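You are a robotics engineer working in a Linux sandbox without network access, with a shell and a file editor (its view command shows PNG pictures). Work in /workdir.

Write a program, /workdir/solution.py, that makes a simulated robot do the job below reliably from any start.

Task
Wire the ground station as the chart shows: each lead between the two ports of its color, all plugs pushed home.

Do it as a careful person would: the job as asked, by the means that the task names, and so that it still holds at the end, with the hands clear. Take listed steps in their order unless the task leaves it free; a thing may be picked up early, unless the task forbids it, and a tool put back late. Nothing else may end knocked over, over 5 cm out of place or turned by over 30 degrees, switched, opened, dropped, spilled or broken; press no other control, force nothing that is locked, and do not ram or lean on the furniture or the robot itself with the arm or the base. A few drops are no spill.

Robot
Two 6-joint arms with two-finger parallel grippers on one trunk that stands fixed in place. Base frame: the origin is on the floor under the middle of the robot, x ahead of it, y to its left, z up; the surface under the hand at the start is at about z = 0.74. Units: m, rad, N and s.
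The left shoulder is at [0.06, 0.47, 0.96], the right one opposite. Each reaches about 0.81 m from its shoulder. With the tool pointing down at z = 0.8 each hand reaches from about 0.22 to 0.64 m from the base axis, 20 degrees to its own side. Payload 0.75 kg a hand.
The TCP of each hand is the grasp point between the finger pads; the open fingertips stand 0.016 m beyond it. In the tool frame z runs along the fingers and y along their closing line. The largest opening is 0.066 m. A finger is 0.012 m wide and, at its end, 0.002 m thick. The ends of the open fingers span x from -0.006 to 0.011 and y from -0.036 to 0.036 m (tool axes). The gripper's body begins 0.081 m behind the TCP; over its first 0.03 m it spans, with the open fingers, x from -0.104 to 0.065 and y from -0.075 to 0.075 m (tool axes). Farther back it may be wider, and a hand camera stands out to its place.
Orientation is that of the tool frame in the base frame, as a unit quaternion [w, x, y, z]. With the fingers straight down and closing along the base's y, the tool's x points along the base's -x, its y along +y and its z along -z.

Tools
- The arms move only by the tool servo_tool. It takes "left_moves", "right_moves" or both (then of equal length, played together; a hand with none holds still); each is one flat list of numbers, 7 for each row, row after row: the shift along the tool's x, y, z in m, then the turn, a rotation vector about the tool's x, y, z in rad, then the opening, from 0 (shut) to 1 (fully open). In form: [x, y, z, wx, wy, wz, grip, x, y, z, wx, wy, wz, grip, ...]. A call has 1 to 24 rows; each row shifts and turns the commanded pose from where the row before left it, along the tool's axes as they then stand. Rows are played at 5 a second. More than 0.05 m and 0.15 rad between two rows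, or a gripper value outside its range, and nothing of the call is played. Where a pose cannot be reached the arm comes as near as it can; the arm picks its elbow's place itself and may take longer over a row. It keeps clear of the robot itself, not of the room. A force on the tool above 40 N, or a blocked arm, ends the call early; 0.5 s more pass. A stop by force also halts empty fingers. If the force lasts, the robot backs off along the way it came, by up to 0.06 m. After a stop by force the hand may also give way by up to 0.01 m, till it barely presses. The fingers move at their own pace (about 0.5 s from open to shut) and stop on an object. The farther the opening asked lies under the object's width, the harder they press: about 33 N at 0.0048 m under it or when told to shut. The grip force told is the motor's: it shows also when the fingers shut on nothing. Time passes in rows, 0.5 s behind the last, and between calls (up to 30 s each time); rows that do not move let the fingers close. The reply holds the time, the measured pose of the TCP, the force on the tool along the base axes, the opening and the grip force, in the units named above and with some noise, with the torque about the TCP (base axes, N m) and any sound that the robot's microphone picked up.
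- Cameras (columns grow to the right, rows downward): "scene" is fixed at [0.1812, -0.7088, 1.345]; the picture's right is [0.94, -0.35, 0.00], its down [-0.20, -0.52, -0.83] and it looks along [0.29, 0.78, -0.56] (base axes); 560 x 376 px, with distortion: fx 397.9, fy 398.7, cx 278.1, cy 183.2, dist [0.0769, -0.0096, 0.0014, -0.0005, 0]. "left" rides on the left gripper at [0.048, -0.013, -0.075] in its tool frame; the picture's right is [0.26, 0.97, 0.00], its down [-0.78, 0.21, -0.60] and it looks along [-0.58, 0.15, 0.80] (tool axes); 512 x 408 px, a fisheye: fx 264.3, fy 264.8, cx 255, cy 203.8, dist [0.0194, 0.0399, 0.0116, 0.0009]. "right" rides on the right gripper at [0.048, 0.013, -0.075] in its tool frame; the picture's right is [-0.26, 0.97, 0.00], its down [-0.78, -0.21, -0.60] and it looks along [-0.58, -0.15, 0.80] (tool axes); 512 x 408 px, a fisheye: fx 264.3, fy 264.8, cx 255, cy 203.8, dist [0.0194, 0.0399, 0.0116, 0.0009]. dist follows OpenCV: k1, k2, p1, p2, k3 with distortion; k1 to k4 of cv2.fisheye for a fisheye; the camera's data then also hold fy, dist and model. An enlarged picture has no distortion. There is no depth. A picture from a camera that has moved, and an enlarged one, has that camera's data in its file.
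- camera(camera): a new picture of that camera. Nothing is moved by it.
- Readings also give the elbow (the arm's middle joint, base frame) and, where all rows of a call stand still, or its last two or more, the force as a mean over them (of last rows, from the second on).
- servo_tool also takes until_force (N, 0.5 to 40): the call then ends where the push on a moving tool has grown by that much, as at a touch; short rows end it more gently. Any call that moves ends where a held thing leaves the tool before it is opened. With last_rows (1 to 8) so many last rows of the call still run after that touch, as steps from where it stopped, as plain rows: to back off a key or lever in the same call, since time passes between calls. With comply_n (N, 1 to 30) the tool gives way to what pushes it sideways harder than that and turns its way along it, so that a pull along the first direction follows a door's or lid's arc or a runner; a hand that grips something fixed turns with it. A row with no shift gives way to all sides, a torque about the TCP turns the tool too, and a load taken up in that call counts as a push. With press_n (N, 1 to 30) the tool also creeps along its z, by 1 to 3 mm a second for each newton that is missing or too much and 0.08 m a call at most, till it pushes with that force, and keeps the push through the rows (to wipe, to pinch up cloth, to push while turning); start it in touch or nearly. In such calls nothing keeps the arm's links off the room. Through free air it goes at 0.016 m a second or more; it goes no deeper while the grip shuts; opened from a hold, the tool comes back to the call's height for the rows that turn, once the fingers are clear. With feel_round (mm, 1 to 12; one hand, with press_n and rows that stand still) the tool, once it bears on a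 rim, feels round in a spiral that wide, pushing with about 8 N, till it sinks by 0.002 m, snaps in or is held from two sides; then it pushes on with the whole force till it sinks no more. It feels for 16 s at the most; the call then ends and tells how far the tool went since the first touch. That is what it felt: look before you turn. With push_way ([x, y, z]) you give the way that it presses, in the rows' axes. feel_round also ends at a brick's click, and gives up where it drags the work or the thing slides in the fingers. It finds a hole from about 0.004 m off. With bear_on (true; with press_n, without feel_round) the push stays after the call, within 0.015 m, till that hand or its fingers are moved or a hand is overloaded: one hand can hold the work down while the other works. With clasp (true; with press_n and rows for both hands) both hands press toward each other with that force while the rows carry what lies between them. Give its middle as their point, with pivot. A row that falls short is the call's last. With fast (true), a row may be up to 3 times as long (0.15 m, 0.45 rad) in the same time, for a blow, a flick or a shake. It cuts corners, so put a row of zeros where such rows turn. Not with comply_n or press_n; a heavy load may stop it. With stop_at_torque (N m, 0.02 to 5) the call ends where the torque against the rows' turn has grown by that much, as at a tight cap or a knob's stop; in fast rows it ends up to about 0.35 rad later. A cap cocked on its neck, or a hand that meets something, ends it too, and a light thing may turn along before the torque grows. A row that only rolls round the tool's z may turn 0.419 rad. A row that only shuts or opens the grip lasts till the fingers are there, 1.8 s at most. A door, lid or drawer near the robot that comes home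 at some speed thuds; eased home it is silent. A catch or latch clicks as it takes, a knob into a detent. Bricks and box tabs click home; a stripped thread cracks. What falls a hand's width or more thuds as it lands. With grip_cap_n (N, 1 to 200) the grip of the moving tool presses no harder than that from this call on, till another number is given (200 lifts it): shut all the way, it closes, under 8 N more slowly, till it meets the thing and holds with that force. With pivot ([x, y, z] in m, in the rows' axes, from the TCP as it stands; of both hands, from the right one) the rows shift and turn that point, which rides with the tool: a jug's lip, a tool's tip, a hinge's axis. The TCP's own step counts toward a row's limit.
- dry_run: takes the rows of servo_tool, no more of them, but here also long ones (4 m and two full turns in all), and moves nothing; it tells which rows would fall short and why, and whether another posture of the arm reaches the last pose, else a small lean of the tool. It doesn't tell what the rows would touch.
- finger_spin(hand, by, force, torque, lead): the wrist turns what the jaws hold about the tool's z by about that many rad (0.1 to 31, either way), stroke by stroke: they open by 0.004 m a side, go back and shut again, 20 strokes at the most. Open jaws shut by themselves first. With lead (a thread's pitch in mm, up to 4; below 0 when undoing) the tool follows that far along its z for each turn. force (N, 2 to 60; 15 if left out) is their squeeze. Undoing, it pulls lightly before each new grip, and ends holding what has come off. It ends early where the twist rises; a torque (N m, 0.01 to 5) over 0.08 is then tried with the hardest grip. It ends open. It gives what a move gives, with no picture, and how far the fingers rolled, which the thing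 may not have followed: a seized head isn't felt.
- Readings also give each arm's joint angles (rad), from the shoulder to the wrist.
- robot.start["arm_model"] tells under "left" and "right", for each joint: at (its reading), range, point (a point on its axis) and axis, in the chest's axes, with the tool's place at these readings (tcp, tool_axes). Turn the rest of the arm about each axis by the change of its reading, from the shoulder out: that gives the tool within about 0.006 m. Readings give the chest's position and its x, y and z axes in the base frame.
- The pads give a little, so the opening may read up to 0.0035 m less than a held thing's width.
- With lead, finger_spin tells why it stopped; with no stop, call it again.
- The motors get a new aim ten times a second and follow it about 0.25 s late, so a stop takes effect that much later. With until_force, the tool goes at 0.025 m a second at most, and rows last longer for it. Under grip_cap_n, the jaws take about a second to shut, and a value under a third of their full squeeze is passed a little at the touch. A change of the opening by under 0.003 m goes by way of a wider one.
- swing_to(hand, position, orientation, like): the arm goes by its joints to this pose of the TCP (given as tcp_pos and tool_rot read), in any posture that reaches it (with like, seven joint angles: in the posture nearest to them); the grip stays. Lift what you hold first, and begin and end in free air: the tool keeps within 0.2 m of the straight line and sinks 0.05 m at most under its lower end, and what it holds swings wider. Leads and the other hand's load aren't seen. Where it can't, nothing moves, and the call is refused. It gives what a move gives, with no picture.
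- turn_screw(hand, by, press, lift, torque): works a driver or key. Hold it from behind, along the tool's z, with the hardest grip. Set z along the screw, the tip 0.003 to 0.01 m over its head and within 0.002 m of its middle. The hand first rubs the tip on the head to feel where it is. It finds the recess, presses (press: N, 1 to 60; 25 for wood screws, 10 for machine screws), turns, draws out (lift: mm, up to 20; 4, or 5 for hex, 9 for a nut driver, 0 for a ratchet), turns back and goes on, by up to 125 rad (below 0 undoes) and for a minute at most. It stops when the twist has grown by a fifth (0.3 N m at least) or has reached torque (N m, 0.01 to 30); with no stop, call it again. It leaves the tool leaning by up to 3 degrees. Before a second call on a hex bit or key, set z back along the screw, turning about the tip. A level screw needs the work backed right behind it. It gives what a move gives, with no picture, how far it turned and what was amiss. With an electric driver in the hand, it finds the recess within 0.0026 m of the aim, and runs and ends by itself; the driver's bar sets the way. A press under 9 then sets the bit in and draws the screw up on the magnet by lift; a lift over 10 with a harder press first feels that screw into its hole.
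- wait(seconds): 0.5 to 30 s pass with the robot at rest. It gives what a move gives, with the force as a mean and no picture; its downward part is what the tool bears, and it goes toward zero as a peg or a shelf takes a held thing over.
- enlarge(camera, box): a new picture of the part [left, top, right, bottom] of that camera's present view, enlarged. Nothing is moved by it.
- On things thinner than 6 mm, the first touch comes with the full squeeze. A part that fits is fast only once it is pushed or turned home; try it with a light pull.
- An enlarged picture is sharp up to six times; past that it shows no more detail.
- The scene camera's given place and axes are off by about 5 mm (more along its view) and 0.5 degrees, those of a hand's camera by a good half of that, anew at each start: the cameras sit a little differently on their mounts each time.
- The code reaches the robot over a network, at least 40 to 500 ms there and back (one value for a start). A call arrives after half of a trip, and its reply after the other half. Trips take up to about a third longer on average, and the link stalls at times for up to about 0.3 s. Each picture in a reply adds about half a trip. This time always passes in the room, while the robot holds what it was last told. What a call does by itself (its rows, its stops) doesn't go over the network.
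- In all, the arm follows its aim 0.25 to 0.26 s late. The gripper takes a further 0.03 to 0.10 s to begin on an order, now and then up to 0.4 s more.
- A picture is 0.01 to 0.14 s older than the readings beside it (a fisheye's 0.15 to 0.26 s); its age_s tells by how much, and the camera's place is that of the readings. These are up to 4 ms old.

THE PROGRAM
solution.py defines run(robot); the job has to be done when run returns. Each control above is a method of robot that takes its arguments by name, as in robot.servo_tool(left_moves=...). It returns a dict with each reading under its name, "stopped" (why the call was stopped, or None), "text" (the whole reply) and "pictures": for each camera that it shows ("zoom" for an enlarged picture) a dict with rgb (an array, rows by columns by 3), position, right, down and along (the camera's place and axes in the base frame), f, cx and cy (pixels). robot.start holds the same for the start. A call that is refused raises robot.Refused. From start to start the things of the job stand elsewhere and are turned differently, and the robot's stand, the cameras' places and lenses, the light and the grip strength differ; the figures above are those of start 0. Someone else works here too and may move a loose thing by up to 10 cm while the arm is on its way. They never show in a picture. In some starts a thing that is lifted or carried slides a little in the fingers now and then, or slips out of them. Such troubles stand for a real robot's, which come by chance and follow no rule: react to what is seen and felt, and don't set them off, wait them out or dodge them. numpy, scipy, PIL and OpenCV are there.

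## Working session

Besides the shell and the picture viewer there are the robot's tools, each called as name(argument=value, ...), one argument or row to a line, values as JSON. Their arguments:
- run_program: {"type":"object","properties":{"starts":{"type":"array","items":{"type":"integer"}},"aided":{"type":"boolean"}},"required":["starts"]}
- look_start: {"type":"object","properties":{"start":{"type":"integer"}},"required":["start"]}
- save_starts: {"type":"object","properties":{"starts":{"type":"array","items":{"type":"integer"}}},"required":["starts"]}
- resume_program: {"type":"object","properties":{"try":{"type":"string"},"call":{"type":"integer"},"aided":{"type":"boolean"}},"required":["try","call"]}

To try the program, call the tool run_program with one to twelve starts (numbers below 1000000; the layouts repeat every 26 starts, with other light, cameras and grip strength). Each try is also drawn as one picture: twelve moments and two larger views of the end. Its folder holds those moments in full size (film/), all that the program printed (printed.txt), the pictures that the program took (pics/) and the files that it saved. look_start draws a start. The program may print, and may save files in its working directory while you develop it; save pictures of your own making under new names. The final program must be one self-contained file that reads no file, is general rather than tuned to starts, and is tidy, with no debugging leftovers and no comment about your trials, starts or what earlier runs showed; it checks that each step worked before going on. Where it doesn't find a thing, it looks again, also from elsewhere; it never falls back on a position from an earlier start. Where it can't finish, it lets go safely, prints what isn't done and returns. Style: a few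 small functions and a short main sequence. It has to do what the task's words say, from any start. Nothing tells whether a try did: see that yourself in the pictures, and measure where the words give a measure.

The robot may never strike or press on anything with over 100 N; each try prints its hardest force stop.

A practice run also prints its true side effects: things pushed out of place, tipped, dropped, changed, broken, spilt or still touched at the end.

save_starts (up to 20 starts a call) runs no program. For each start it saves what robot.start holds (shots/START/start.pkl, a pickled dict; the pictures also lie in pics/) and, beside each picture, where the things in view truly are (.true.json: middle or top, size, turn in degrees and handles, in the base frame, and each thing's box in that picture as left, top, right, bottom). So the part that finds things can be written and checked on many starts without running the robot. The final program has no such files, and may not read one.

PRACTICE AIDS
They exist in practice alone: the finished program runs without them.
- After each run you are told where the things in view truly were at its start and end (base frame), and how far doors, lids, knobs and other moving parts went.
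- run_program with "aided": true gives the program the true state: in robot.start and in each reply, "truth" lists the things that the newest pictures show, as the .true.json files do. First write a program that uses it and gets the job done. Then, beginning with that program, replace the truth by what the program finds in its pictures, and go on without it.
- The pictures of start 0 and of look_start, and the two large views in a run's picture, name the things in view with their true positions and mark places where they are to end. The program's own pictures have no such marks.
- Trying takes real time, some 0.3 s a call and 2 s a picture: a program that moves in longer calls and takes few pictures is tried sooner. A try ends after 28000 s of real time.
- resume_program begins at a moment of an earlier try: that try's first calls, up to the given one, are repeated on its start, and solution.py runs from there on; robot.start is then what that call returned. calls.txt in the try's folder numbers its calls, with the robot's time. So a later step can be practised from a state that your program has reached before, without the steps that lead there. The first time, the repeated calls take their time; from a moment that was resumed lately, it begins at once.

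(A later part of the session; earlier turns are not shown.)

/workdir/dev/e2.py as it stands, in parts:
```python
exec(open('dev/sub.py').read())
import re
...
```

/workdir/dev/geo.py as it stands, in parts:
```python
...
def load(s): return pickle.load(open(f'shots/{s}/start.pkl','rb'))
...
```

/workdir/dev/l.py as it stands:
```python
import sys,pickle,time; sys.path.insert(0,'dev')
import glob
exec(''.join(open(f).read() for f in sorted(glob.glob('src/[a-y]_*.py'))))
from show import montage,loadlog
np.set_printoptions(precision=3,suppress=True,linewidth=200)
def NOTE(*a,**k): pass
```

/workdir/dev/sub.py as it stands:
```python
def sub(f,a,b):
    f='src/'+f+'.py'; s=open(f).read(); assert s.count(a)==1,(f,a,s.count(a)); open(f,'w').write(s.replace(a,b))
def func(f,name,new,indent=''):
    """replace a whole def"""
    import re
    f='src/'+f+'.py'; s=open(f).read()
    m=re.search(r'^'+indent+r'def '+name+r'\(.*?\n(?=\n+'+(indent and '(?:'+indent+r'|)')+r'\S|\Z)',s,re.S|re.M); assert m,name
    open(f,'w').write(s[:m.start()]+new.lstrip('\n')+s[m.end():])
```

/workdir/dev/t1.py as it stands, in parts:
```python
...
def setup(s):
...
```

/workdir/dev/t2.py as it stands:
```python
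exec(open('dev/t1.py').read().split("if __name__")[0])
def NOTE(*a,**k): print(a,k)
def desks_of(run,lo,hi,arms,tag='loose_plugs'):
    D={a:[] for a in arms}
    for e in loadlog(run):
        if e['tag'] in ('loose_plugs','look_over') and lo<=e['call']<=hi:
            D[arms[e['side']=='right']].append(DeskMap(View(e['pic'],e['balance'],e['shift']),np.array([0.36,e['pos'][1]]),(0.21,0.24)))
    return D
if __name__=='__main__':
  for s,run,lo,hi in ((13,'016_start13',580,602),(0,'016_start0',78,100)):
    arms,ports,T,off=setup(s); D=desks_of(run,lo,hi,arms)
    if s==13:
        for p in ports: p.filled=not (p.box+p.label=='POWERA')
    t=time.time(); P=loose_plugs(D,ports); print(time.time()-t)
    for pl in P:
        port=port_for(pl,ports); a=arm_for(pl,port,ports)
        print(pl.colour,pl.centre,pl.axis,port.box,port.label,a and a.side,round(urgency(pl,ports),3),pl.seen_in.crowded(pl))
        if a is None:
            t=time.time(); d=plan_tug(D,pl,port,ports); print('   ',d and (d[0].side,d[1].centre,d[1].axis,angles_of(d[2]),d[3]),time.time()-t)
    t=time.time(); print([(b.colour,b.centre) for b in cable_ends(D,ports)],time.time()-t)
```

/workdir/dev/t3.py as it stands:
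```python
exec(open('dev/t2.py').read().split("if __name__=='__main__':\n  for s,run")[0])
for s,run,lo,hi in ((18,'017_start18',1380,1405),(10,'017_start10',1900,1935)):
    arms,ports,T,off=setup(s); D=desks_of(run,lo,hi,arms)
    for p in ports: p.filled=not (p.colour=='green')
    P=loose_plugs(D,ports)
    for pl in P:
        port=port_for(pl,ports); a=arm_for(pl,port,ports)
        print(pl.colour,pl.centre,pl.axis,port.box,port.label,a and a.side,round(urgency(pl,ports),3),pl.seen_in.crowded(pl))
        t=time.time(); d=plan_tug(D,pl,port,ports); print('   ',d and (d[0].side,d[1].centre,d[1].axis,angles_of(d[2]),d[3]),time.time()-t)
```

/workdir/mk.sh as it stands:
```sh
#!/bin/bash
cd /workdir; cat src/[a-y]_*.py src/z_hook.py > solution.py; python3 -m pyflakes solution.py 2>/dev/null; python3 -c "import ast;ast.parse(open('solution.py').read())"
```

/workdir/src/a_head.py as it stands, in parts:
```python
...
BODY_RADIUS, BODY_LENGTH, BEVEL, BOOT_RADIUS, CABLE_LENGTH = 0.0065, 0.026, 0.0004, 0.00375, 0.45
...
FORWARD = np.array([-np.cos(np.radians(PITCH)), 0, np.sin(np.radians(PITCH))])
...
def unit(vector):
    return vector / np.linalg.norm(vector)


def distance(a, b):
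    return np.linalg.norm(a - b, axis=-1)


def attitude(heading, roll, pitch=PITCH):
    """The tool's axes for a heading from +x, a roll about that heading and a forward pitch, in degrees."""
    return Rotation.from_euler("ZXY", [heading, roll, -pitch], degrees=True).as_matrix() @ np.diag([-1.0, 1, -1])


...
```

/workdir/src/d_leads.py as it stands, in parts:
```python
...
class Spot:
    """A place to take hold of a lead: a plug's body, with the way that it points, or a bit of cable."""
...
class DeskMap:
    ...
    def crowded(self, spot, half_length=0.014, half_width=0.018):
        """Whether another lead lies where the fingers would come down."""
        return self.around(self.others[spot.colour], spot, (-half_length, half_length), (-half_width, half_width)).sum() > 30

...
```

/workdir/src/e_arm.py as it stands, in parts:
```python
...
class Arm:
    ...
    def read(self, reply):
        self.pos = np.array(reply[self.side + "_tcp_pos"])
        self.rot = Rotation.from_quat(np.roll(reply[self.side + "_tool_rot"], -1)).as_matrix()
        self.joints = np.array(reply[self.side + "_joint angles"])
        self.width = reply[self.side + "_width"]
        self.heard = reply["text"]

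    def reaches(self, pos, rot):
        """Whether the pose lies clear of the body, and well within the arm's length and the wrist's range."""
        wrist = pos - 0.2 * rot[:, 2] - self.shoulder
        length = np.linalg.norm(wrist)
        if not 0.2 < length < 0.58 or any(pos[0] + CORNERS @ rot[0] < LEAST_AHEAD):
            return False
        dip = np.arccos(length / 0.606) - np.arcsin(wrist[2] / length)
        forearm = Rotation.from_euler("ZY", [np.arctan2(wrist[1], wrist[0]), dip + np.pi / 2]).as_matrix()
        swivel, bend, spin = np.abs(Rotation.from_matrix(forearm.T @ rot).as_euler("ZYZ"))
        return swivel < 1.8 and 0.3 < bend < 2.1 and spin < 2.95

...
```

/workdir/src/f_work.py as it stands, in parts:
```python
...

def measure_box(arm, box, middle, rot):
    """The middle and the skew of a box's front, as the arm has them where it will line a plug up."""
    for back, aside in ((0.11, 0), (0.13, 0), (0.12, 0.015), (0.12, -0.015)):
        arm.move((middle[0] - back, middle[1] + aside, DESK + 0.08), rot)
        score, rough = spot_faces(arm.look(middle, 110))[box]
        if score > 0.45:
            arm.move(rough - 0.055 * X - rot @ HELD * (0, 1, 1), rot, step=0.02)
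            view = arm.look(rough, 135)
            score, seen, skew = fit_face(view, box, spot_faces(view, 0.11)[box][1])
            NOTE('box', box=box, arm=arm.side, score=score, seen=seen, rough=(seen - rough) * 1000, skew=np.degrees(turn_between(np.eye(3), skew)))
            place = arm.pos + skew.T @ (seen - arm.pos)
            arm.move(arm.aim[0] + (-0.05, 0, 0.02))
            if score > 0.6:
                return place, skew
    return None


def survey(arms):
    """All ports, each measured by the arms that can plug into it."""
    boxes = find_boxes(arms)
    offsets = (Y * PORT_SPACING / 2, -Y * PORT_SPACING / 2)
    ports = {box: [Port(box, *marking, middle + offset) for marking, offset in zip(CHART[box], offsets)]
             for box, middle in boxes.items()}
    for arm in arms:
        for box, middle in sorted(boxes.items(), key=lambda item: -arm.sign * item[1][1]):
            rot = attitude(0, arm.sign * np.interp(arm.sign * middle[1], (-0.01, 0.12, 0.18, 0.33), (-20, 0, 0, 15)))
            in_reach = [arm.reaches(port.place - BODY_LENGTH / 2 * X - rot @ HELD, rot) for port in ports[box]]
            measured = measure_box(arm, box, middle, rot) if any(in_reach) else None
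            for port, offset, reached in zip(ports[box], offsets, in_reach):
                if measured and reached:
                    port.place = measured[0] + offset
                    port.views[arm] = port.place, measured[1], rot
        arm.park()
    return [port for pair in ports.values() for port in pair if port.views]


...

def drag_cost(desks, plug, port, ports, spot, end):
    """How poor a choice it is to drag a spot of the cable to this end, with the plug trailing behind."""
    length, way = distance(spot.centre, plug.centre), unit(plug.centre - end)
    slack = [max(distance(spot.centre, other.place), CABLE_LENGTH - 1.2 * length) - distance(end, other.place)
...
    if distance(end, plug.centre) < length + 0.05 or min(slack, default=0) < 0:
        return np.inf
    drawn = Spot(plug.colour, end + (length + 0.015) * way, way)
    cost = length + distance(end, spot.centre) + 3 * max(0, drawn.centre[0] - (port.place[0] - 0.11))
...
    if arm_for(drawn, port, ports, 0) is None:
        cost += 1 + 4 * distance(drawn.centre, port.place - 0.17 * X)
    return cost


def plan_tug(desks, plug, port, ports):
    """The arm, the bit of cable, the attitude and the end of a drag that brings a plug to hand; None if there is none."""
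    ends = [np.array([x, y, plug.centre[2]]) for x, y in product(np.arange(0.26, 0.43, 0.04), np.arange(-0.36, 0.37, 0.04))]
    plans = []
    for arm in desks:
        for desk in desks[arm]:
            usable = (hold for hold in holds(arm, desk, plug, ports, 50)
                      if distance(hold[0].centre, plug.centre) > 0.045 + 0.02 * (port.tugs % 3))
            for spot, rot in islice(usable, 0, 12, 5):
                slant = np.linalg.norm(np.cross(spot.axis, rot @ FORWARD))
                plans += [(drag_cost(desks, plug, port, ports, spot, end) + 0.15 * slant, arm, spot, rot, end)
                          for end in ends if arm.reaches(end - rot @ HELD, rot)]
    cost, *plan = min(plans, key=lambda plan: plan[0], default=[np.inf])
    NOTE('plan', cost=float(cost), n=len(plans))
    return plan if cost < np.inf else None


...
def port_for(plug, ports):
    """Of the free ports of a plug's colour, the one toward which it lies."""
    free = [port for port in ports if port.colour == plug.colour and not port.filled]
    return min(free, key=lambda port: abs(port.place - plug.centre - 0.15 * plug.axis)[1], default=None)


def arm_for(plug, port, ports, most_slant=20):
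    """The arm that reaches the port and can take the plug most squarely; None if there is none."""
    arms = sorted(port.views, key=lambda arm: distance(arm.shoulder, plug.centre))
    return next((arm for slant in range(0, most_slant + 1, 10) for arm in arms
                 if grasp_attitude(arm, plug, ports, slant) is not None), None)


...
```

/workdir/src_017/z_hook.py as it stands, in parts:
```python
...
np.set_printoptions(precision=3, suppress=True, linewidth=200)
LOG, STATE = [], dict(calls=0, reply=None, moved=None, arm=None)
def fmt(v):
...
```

View /workdir/runs/020_start18/film.png

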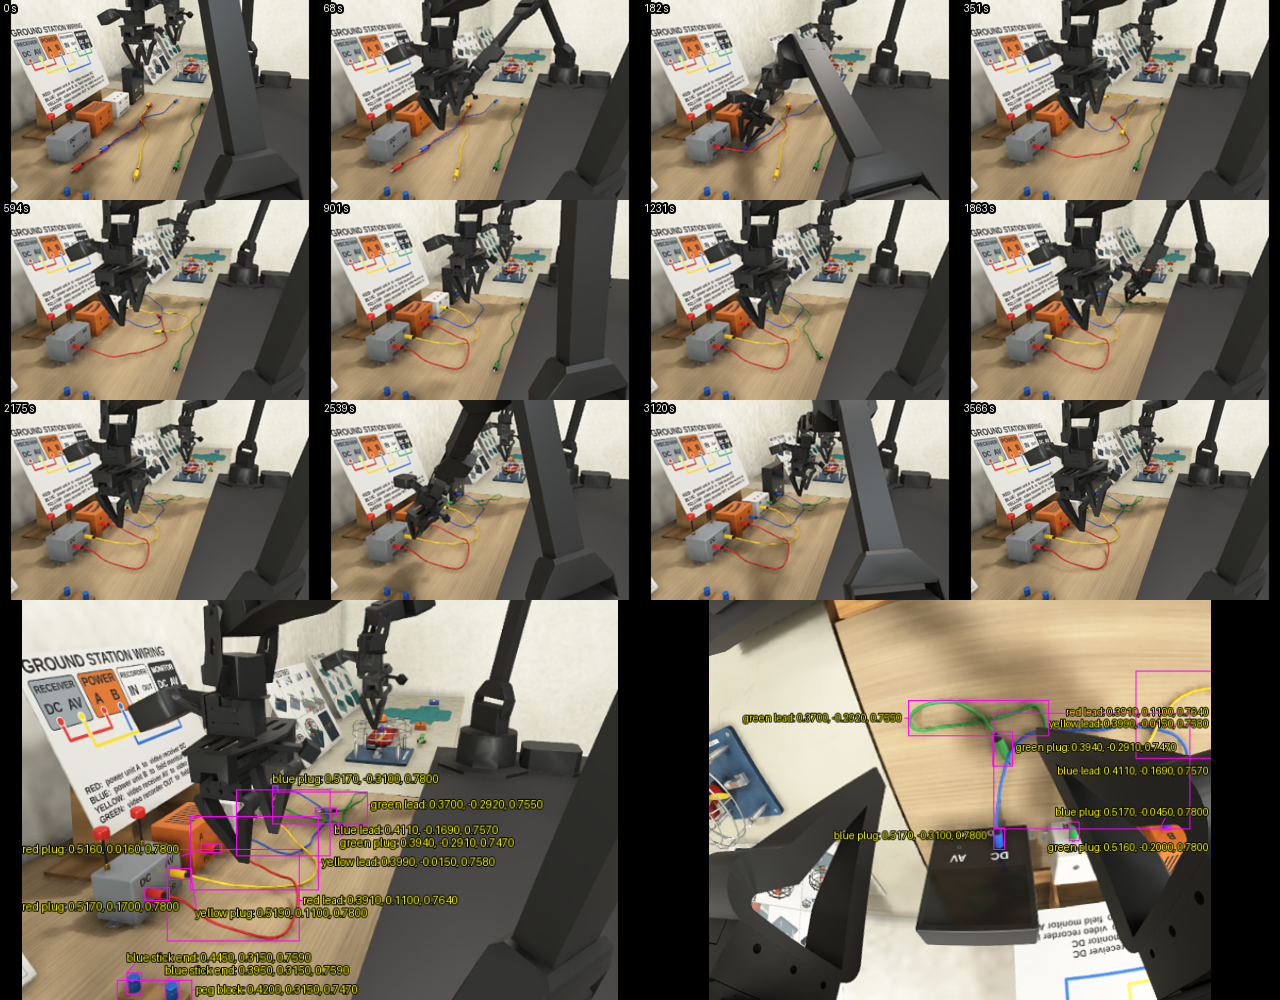

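```bash
cd /workdir && python3 - <<'E'
import json,glob
seen={}
for f in glob.glob('shots/*/pics/*.true.json'):
    for t in json.load(open(f))['things']:
        seen.setdefault(t['name'],t)
for k,t in seen.items(): print(k,{a:b for a,b in t.items() if a not in('name','box')})
E
grep -h "box=MONITOR" runs/01[67]_*/printed.txt runs/020*/printed.txt; sed -n '/^ 5[67][0-9]/p;/^ 58[0-9]/p;/^ 59[0-9]/p' runs/017_start13/printed.txt | grep -E 'push|before' | cut -c1-130;  sed -n '/^ 5[78][0-9]/p' runs/020_start18/printed.txt | grep -E 'push|before|fit' | cut -c1-130; grep -A1 -E 'fit q.*w=10.80' runs/020_start18/printed.txt | grep -B1 ' line ' | grep fit | tail -32 | cut -c1-130
```

```text
red lead {'centre': [0.407, 0.164, 0.743], 'corners': [[0.369, -0.06, 0.746], [0.369, -0.06, 0.746], [0.447, 0.388, 0.746], [0.447, 0.388, 0.746]], 'top_z': 0.746}
red plug {'centre': [0.45, 0.408, 0.746], 'size': [0.013, 0.013, 0.046], 'yaw': 170.0, 'tilt': 90, 'foot_top_z': [0.738, 0.754]}
blue lead {'centre': [0.358, 0.017, 0.743], 'corners': [[0.341, 0.243, 0.746], [0.378, -0.209, 0.746], [0.378, -0.209, 0.746], [0.341, 0.243, 0.746]], 'top_z': 0.746}
blue plug {'centre': [0.34, 0.264, 0.746], 'size': [0.013, 0.013, 0.046], 'yaw': -175.0, 'tilt': 90, 'foot_top_z': [0.738, 0.754]}
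yellow lead {'centre': [0.461, 0.065, 0.743], 'corners': [[0.448, -0.161, 0.746], [0.448, -0.161, 0.746], [0.472, 0.292, 0.746], [0.472, 0.292, 0.746]], 'top_z': 0.746}
yellow plug {'centre': [0.473, 0.315, 0.746], 'size': [0.013, 0.013, 0.05], 'yaw': 177.0, 'tilt': 90, 'foot_top_z': [0.738, 0.754]}
green lead {'centre': [0.302, 0.118, 0.743], 'corners': [[0.29, -0.109, 0.746], [0.29, -0.109, 0.746], [0.314, 0.345, 0.746], [0.314, 0.345, 0.746]], 'top_z': 0.746}
green plug {'centre': [0.315, 0.368, 0.746], 'size': [0.013, 0.013, 0.05], 'yaw': 177.0, 'tilt': 90, 'foot_top_z': [0.738, 0.754]}
blue stick end {'centre': [0.445, 0.465, 0.759], 'size': [0.014, 0.014, 0.018], 'yaw': -90.0, 'tilt': 0, 'foot_top_z': [0.75, 0.768]}
peg block {'centre': [0.42, 0.465, 0.747], 'size': [0.028, 0.08, 0.015], 'yaw': -90.0, 'tilt': 0, 'foot_top_z': [0.74, 0.755]}
wiring chart {'centre': [0.711, 0.212, 0.923], 'size': [0.42, 0.143, 0.367], 'yaw': -82.0, 'tilt': 0, 'foot_top_z': [0.74, 1.107]}
stick gimbal {'centre': [0.38, 0.485, 0.762], 'size': [0.04, 0.04, 0.045], 'yaw': -90.0, 'tilt': 0, 'foot_top_z': [0.74, 0.785]}
  66 box box=MONITOR arm=right score=0.81 seen=[0.525 -0.226 0.783] rough=[-2.3 -1.0 -0.3] skew=[2.0 -1.6 1.1]
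  59 box box=MONITOR arm=right score=0.82 seen=[0.530 -0.288 0.780] rough=[-2.7 -0.0 1.2] skew=[0.2 -0.3 1.4]
  66 box box=MONITOR arm=right score=0.83 seen=[0.534 -0.202 0.778] rough=[0.9 2.0 0.7] skew=[-0.6 1.5 -0.0]
  59 box box=MONITOR arm=right score=0.88 seen=[0.530 -0.288 0.780] rough=[-1.6 -1.1 -0.4] skew=[0.1 -0.3 1.2]
  59 box box=MONITOR arm=right score=0.86 seen=[0.521 -0.345 0.775] rough=[2.1 -0.5 1.5] skew=[4.6 0.2 -2.3]
  66 box box=MONITOR arm=right score=0.86 seen=[0.529 -0.241 0.779] rough=[-1.1 -0.7 1.7] skew=[0.605 0.029 0.723]
  66 box box=MONITOR arm=right score=0.84 seen=[0.534 -0.202 0.777] rough=[0.7 1.6 0.2] skew=[-0.8 1.2 -0.8]
  59 box box=MONITOR arm=right score=0.86 seen=[0.521 -0.345 0.776] rough=[2.4 0.1 0.8] skew=[4.5 0.4 -3.0]
 571 before err=[-11.1 -0.8 -0.5] F[1.2 1.8 -2.7] w10.9  true [0.492, -0.321, 0.78] -91.0 89
 572 before err=[-10.9 -0.4 -2.8] F[-2.2 -0.3 0.9] w10.9  true [0.492, -0.32, 0.777] -92.0 88
 573 before err=[-3.9 0.3 0.4] F[-1.9 -0.8 0.5] w10.9  true [0.499, -0.319, 0.781] -91.0 89
 574 before err=[-2.7 0.5 -0.7] F[-2.1 0.0 0.8] w10.9  true [0.5, -0.319, 0.78] -92.0 89
 575 push err=[-0.4 -0.4 -0.7] lead=0.20 F[-2.2 -0.2 1.0] w10.9  true [0.502, -0.32, 0.78] -92.0 89
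 576 push err=[2.2 -0.8 -0.1] lead=0.10 F[-3.1 -0.5 1.0] w10.9  true [0.505, -0.321, 0.78] -91.0 89
 577 push err=[4.4 -0.0 -0.2] lead=0.40 F[-2.7 -1.8 1.0] w10.9  true [0.507, -0.32, 0.78] -91.0 89
 578 push err=[5.8 -0.4 0.1] lead=1.50 F[-4.4 -1.9 2.2] w10.9  true [0.509, -0.32, 0.781] -92.0 89
 579 push err=[8.4 -0.3 0.0] lead=1.40 F[-5.2 -2.2 2.3] w10.9  true [0.511, -0.32, 0.781] -92.0 89
 580 push err=[9.9 -0.5 0.1] lead=2.40 F[-7.8 -2.2 5.4] w10.9  true [0.513, -0.32, 0.781] -92.0 89
 581 push err=[11.5 -0.4 -0.3] lead=3.30 F[-10.0 -1.8 6.3] w10.9  true [0.514, -0.32, 0.78] -91.0 89
 582 push err=[12.1 -0.6 -0.8] lead=5.20 F[-12.3 -3.4 7.3] w10.9  true [0.515, -0.32, 0.78] -90.0 90
 583 push err=[15.0 -0.6 -0.8] lead=4.80 F[-11.6 -2.7 5.2] w10.9 snap true [0.518, -0.32, 0.78] -89.0 90
 584 push err=[16.3 -0.5 -0.8] lead=6.00 F[-12.4 -5.2 7.2] w10.9  true [0.519, -0.32, 0.78] -89.0 90
 570   fit q=0.87 tool=[1.0 -0.4 0.2] yaw_pitch=[0.1 0.9] w=10.80 true=([0.488, -0.307, 0.778], -87.0, 89)
 574   fit q=0.85 tool=[0.4 0.0 0.1] yaw_pitch=[0.1 0.7] w=10.80 true=([0.485, -0.306, 0.78], -91.0, 89)
 575 before err=[-11.5 1.3 -0.3] F[-2.8 -0.7 1.5] w10.8  true [0.494, -0.309, 0.78] -91.0 89
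 576 before err=[-7.9 -1.4 -0.3] F[-2.4 -1.3 0.6] w10.8  true [0.497, -0.312, 0.78] -91.0 89
 577 before err=[-5.4 0.2 0.7] F[-2.1 -1.8 0.5] w10.8  true [0.5, -0.31, 0.781] -91.0 89
 578 before err=[-3.2 0.3 -0.6] F[-2.2 -1.0 1.1] w10.8  true [0.502, -0.31, 0.779] -91.0 89
 579 push err=[0.4 -0.7 -0.4] push=0.00 F[-2.6 -1.3 0.1] w10.8  true [0.505, -0.311, 0.78] -91.0 89
 580 push err=[3.2 0.3 0.1] push=0.00 F[-4.6 -1.5 1.3] w10.8  true [0.508, -0.31, 0.78] -91.0 89
 581 push err=[5.3 0.5 0.1] push=0.00 F[-7.3 -0.9 4.0] w10.8  true [0.51, -0.31, 0.78] -91.0 89
 582 push err=[7.0 0.4 -0.1] push=0.00 F[-8.5 -3.0 6.0] w10.8  true [0.511, -0.31, 0.78] -91.0 89
 583 push err=[7.5 0.4 -0.2] push=0.00 F[-13.2 -2.7 7.1] w10.8  true [0.512, -0.31, 0.78] -91.0 89
 584 push err=[7.7 0.8 0.2] push=2.50 F[-14.6 -3.4 6.8] w10.8  true [0.512, -0.31, 0.78] -91.0 89
 585 push err=[8.5 0.4 -0.1] push=5.00 F[-17.2 -3.0 6.0] w10.8  true [0.513, -0.31, 0.78] -91.0 89
 586 push err=[8.6 0.4 0.0] push=7.50 F[-19.1 -5.2 6.2] w10.8  true [0.513, -0.31, 0.78] -91.0 89
 587 push err=[10.9 0.2 0.1] push=10.00 F[-16.9 -3.6 2.9] w10.8 snap true [0.515, -0.31, 0.78] -91.0 89
 588 push err=[12.0 0.2 0.1] push=10.00 F[-18.4 -4.2 3.5] w10.8  true [0.516, -0.31, 0.78] -91.0 89
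1723   fit q=0.76 tool=[-0.0 -0.2 -1.3] yaw_pitch=[0.5 0.4] w=10.80 true=([0.484, -0.367, 0.781], 114.0, 89)
1921   fit q=0.76 tool=[0.3 -0.3 -1.5] yaw_pitch=[-0.5 -0.0] w=10.80 true=([0.485, -0.366, 0.778], 101.0, 89)
1937   fit q=0.80 tool=[0.1 -0.5 -1.1] yaw_pitch=[-0.2 0.1] w=10.80 true=([0.487, -0.366, 0.779], 98.0, 89)
2140   fit q=0.76 tool=[-0.4 -0.2 -2.2] yaw_pitch=[-0.7 -1.0] w=10.80 true=([0.484, -0.367, 0.777], 163.0, 88)
2153   fit q=0.78 tool=[-0.6 -0.5 -2.3] yaw_pitch=[-0.5 -0.9] w=10.80 true=([0.488, -0.368, 0.777], 138.0, 89)
2167   fit q=0.78 tool=[-0.7 -0.3 -1.7] yaw_pitch=[-0.4 -1.0] w=10.80 true=([0.485, -0.368, 0.779], 119.0, 89)
2278   fit q=0.76 tool=[3.8 -0.2 -1.7] yaw_pitch=[0.1 -0.7] w=10.80 true=([0.491, -0.366, 0.777], 111.0, 88)
2282   fit q=0.78 tool=[3.7 -0.2 -1.6] yaw_pitch=[0.1 -0.7] w=10.80 true=([0.483, -0.366, 0.78], 103.0, 89)
2295   fit q=0.78 tool=[3.5 -0.3 -1.8] yaw_pitch=[-0.1 -0.8] w=10.80 true=([0.491, -0.368, 0.778], 103.0, 89)
2322   fit q=0.84 tool=[3.7 -0.4 -3.7] yaw_pitch=[-0.5 -8.7] w=10.80 true=([0.49, -0.368, 0.777], 160.0, 81)
2327   fit q=0.82 tool=[3.7 -0.5 -3.5] yaw_pitch=[-0.7 -8.8] w=10.80 true=([0.486, -0.364, 0.78], 86.0, 90)
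2332   fit q=0.82 tool=[3.4 -0.5 -3.7] yaw_pitch=[-0.8 -8.9] w=10.80 true=([0.484, -0.364, 0.78], 96.0, 90)
2336   fit q=0.78 tool=[3.5 -0.6 -3.6] yaw_pitch=[-0.8 -8.9] w=10.80 true=([0.483, -0.362, 0.781], 93.0, 90)
2340   fit q=0.85 tool=[3.6 -0.5 -3.6] yaw_pitch=[-0.9 -9.1] w=10.80 true=([0.48, -0.363, 0.781], 92.0, 90)
2538   fit q=0.75 tool=[0.6 -0.3 -1.7] yaw_pitch=[-0.2 -3.0] w=10.80 true=([0.487, -0.366, 0.777], 128.0, 86)
2543   fit q=0.78 tool=[0.5 -0.1 -1.7] yaw_pitch=[-0.2 -3.1] w=10.80 true=([0.486, -0.364, 0.781], 98.0, 89)
2559   fit q=0.76 tool=[0.7 -0.6 -1.6] yaw_pitch=[-0.1 -3.0] w=10.80 true=([0.489, -0.366, 0.779], 101.0, 89)
2574   fit q=0.78 tool=[0.2 -0.4 -1.3] yaw_pitch=[-0.2 -3.0] w=10.80 true=([0.488, -0.368, 0.779], 100.0, 89)
2589   fit q=0.80 tool=[0.3 -0.4 -1.3] yaw_pitch=[-0.1 -2.9] w=10.80 true=([0.489, -0.367, 0.778], 105.0, 89)
2603   fit q=0.78 tool=[0.9 -0.4 -1.6] yaw_pitch=[-0.1 -3.0] w=10.80 true=([0.489, -0.367, 0.778], 105.0, 89)
2619   fit q=0.78 tool=[0.5 -0.2 -1.5] yaw_pitch=[-0.1 -3.0] w=10.80 true=([0.489, -0.367, 0.779], 110.0, 89)
2821   fit q=0.82 tool=[-0.8 -0.5 -3.0] yaw_pitch=[-0.1 -4.6] w=10.80 true=([0.485, -0.368, 0.778], 152.0, 85)
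2826   fit q=0.80 tool=[-1.0 -0.3 -3.0] yaw_pitch=[-0.4 -4.4] w=10.80 true=([0.486, -0.365, 0.78], 103.0, 89)
2840   fit q=0.80 tool=[-1.0 -0.3 -2.8] yaw_pitch=[-0.3 -4.4] w=10.80 true=([0.488, -0.367, 0.778], 111.0, 89)
2854   fit q=0.80 tool=[-0.8 -0.4 -2.4] yaw_pitch=[-0.5 -3.5] w=10.80 true=([0.486, -0.367, 0.778], 94.0, 90)
2869   fit q=0.80 tool=[-1.4 -0.1 -2.6] yaw_pitch=[-0.4 -3.5] w=10.80 true=([0.486, -0.368, 0.778], 111.0, 89)
3085   fit q=0.80 tool=[-2.2 -0.3 -2.7] yaw_pitch=[-0.8 -0.9] w=10.80 true=([0.484, -0.367, 0.776], 145.0, 88)
3089   fit q=0.82 tool=[-2.0 -0.3 -2.5] yaw_pitch=[-0.5 -0.9] w=10.80 true=([0.483, -0.366, 0.779], 120.0, 89)
3299   fit q=0.73 tool=[-0.1 -0.3 -1.7] yaw_pitch=[-0.7 1.1] w=10.80 true=([0.486, -0.368, 0.778], 98.0, 89)
3501   fit q=0.78 tool=[0.5 -0.4 -1.9] yaw_pitch=[-0.8 -2.5] w=10.80 true=([0.486, -0.367, 0.777], 116.0, 87)
3506   fit q=0.75 tool=[-0.0 -0.5 -1.7] yaw_pitch=[-0.6 -2.5] w=10.80 true=([0.483, -0.366, 0.779], 98.0, 89)
3520   fit q=0.75 tool=[0.2 -0.5 -1.6] yaw_pitch=[-0.4 -2.6] w=10.80 true=([0.487, -0.367, 0.778], 100.0, 89)
```

```bash
cd /workdir && cat > dev/t4.py <<'E'
exec(open('dev/t1.py').read().split("if __name__")[0])
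arms,ports,T,off=setup(18); a=arms[1]
def ang(pos,rot):
    wrist = pos - 0.2 * rot[:, 2] - a.shoulder
    length = np.linalg.norm(wrist)
    dip = np.arccos(length / 0.606) - np.arcsin(wrist[2] / length)
    forearm = Rotation.from_euler("ZY", [np.arctan2(wrist[1], wrist[0]), dip + np.pi / 2]).as_matrix()
    return Rotation.from_matrix(forearm.T @ rot).as_euler("ZYZ")
for y in (-0.22,-0.27,-0.32,-0.37):
  for pitch in (30,35,40):
    print(y,pitch,[ang(np.array([0.50,y,0.79]),attitude(0,-r,pitch)).round(2).tolist() for r in (0,5,8,12,15)])
E
python3 dev/t4.py
```

```text
-0.22 30 [[-0.75, 0.45, 1.26], [-0.78, 0.55, 1.26], [-0.79, 0.61, 1.26], [-0.81, 0.69, 1.25], [-0.82, 0.75, 1.24]]
-0.22 35 [[-1.04, 0.42, 1.56], [-1.01, 0.51, 1.5], [-1.0, 0.57, 1.47], [-0.99, 0.65, 1.43], [-0.99, 0.7, 1.41]]
-0.22 40 [[-1.35, 0.42, 1.88], [-1.27, 0.51, 1.76], [-1.23, 0.56, 1.7], [-1.2, 0.63, 1.64], [-1.18, 0.68, 1.59]]
-0.27 30 [[-0.8, 0.36, 1.24], [-0.85, 0.46, 1.26], [-0.87, 0.52, 1.26], [-0.89, 0.59, 1.26], [-0.9, 0.65, 1.26]]
-0.27 35 [[-1.19, 0.33, 1.63], [-1.14, 0.43, 1.56], [-1.12, 0.48, 1.53], [-1.11, 0.56, 1.49], [-1.1, 0.61, 1.46]]
-0.27 40 [[-1.58, 0.35, 2.03], [-1.45, 0.43, 1.88], [-1.4, 0.48, 1.81], [-1.35, 0.55, 1.73], [-1.32, 0.6, 1.68]]
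-0.32 30 [[-0.85, 0.27, 1.19], [-0.92, 0.37, 1.25], [-0.95, 0.43, 1.26], [-0.98, 0.5, 1.27], [-0.99, 0.56, 1.28]]
-0.32 35 [[-1.38, 0.25, 1.73], [-1.3, 0.34, 1.63], [-1.27, 0.4, 1.59], [-1.25, 0.47, 1.55], [-1.24, 0.53, 1.52]]
-0.32 40 [[-1.87, 0.3, 2.23], [-1.68, 0.37, 2.03], [-1.61, 0.42, 1.94], [-1.54, 0.48, 1.84], [-1.5, 0.53, 1.78]]
-0.37 30 [[-0.84, 0.19, 1.08], [-0.98, 0.28, 1.21], [-1.03, 0.34, 1.24], [-1.07, 0.41, 1.27], [-1.09, 0.47, 1.29]]
-0.37 35 [[-1.64, 0.17, 1.89], [-1.49, 0.26, 1.73], [-1.45, 0.32, 1.67], [-1.41, 0.39, 1.62], [-1.39, 0.45, 1.59]]
-0.37 40 [[-2.23, 0.25, 2.48], [-1.97, 0.31, 2.21], [-1.86, 0.35, 2.09], [-1.76, 0.42, 1.97], [-1.7, 0.46, 1.9]]
```

```bash
cd /workdir && cat > dev/e3.py <<'E'
exec(open('dev/sub.py').read())
sub('f_work','''            rot = attitude(0, arm.sign * np.interp(arm.sign * middle[1], (-0.01, 0.12, 0.18, 0.33), (-20, 0, 0, 15)))
''','''            rot = plugging_attitude(arm, box, middle)
''')
sub('f_work','''def measure_box(''','''def plugging_attitude(arm, box, middle):
    """The hand leans sideways to keep the wrist bent and in range, but only a little where it has to clear the tall box."""
    lean = np.interp(arm.sign * middle[1], (-0.01, 0.12, 0.18, 0.33), (-20, 0, 0, 15))
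    return attitude(0, arm.sign * (np.clip(lean, -6, 6) if box == "MONITOR" else lean))


def measure_box(''')
sub('e_arm','0.3 < bend','0.27 < bend')
func('f_work','drag_cost','''
def drag_cost(desks, plug, port, ports, spot, rot, end):
    """How poor a choice it is to drag a spot to this end. The cable leaves the fingers straight and then trails behind."""
    length, trailing = distance(spot.centre, plug.centre), unit(plug.centre - end)
    straight = rot @ FORWARD * np.sign(spot.axis @ (plug.centre - spot.centre))
    slack = [max(distance(spot.centre, other.place), CABLE_LENGTH - 1.2 * length) - distance(end, other.place)
             for other in ports if other.filled and other.colour == plug.colour]
    if distance(end, plug.centre) < length + 0.05 or trailing @ straight < 0 or min(slack, default=0) < 0:
        return np.inf
    way = unit(0.05 * straight + (length - 0.04) * trailing)
    drawn = Spot(plug.colour, end + (length + 0.015) * way, way)
    cost = length + distance(end, spot.centre) + 0.15 * np.linalg.norm(np.cross(spot.axis, straight))
    cost += 3 * max(0, drawn.centre[0] - (port.place[0] - 0.11))
    cost += 0.3 * any(desk.crowded(drawn, half_width=0.025) for desk in sum(desks.values(), []))
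    if arm_for(drawn, port, ports, 0) is None:
        cost += 1 + 4 * distance(drawn.centre, port.place - 0.17 * X)
    return cost
''')
sub('f_work','''                slant = np.linalg.norm(np.cross(spot.axis, rot @ FORWARD))
                plans += [(drag_cost(desks, plug, port, ports, spot, end) + 0.15 * slant, arm, spot, rot, end)''','''                plans += [(drag_cost(desks, plug, port, ports, spot, rot, end), arm, spot, rot, end)''')
sub('f_work','0.15 * plug.axis)[1]','0.3 * plug.axis)[1]')
sub('z_hook','LOG, STATE =','MOST_ROUNDS = 22\nLOG, STATE =')
E
python3 dev/e3.py; sed -i 's/rot = attitude(0, arm.sign \* np.interp.*/rot = plugging_attitude(arm, box, np.array([0.53, y+off, 0.78]))/' dev/t1.py; python3 dev/t1.py | head -26 | cut -c1-34 | sort -k2,2 -u; python3 dev/t3.py; python3 dev/t2.py; ./mk.sh
```

```text
 0 +0.00 l  l  l  lr lr r  r  r  |
 3 +0.05 l  l  l  l  lr lr r  r  |
16 +0.10 l  l  l  l  l  lr r  r  |
13 -0.05 l  l  l  lr r  r  r  r  |
14 -0.10 l  l  lr lr r  r  r  r  |
green [0.228 0.13  0.746] [-0.027  1.    -0.   ] RECORDER OUT None 0.078 False
('plan',) {'cost': 0.3766047119381294, 'n': 321}
    ('right', array([ 0.247, -0.118,  0.746]), array([-0.126,  0.992, -0.   ]), array([107.218,   0.   ,  30.   ]), array([ 0.34 , -0.16 ,  0.746])) 0.3272895812988281
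green [ 0.223 -0.342  0.746] [-0.069 -0.998 -0.   ] MONITOR AV None 0.223 False
('plan',) {'cost': 0.20737939623925344, 'n': 409}
    ('right', array([ 0.226, -0.296,  0.746]), array([-0.026,  1.   , -0.   ]), array([131.465,   0.   ,  30.   ]), array([ 0.26 , -0.24 ,  0.746])) 0.6321630477905273
0.08809566497802734
red [ 0.382 -0.214  0.746] [-0.1   -0.995  0.   ] POWER A None 0.342 True
('plan',) {'cost': 0.24536624069074098, 'n': 804}
    ('right', array([ 0.382, -0.094,  0.746]), array([ 0.071,  0.997, -0.   ]), array([85.922,  0.   , 30.   ]), array([ 0.3  , -0.   ,  0.746])) 0.44972753524780273
[('red', array([ 0.382, -0.226,  0.747]))] 0.05351138114929199
0.08826828002929688
green [ 0.27  -0.183  0.746] [-0.12  -0.993  0.   ] MONITOR AV right 0.27 False
green [0.305 0.298 0.746] [ 0.09   0.996 -0.   ] RECORDER OUT None 0.155 False
('plan',) {'cost': 0.2225006738362807, 'n': 604}
    ('left', array([0.296, 0.25 , 0.746]), array([-0.,  1., -0.]), array([90.,  0., 30.]), array([0.26 , 0.08 , 0.746])) 0.6687157154083252
blue [ 0.313 -0.274  0.746] [-0.101 -0.995 -0.   ] MONITOR DC right 0.313 False
blue [0.326 0.209 0.746] [0.028 1.    0.   ] POWER B left 0.326 False
yellow [0.414 0.238 0.747] [-0.041  0.999 -0.   ] RECEIVER AV left 0.414 False
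red [ 0.377 -0.096  0.747] [-0.062 -0.998  0.   ] POWER A left 0.377 False
yellow [ 0.473 -0.243  0.747] [ 0.06  -0.998  0.   ] RECORDER IN None 0.473 False
('plan',) {'cost': 0.1773064294707608, 'n': 689}
    ('right', array([ 0.46 , -0.199,  0.746]), array([ 0.08 , -0.997,  0.   ]), array([-65.409,   0.   ,  30.   ]), array([ 0.38 , -0.2  ,  0.747])) 0.76312255859375
red [0.48  0.357 0.747] [0.074 0.997 0.   ] RECEIVER DC None 0.48 False
('plan',) {'cost': 0.195920443836803, 'n': 678}
    ('left', array([0.478, 0.311, 0.746]), array([0.168, 0.986, 0.   ]), array([60.348,  0.   , 30.   ]), array([0.38 , 0.32 , 0.747])) 0.8675549030303955
[('green', array([0.311, 0.307, 0.747])), ('blue', array([ 0.316, -0.276,  0.746])), ('yellow', array([ 0.471, -0.217,  0.746])), ('red', array([ 0.364, -0.082,  0.746]))] 0.20394015312194824
```

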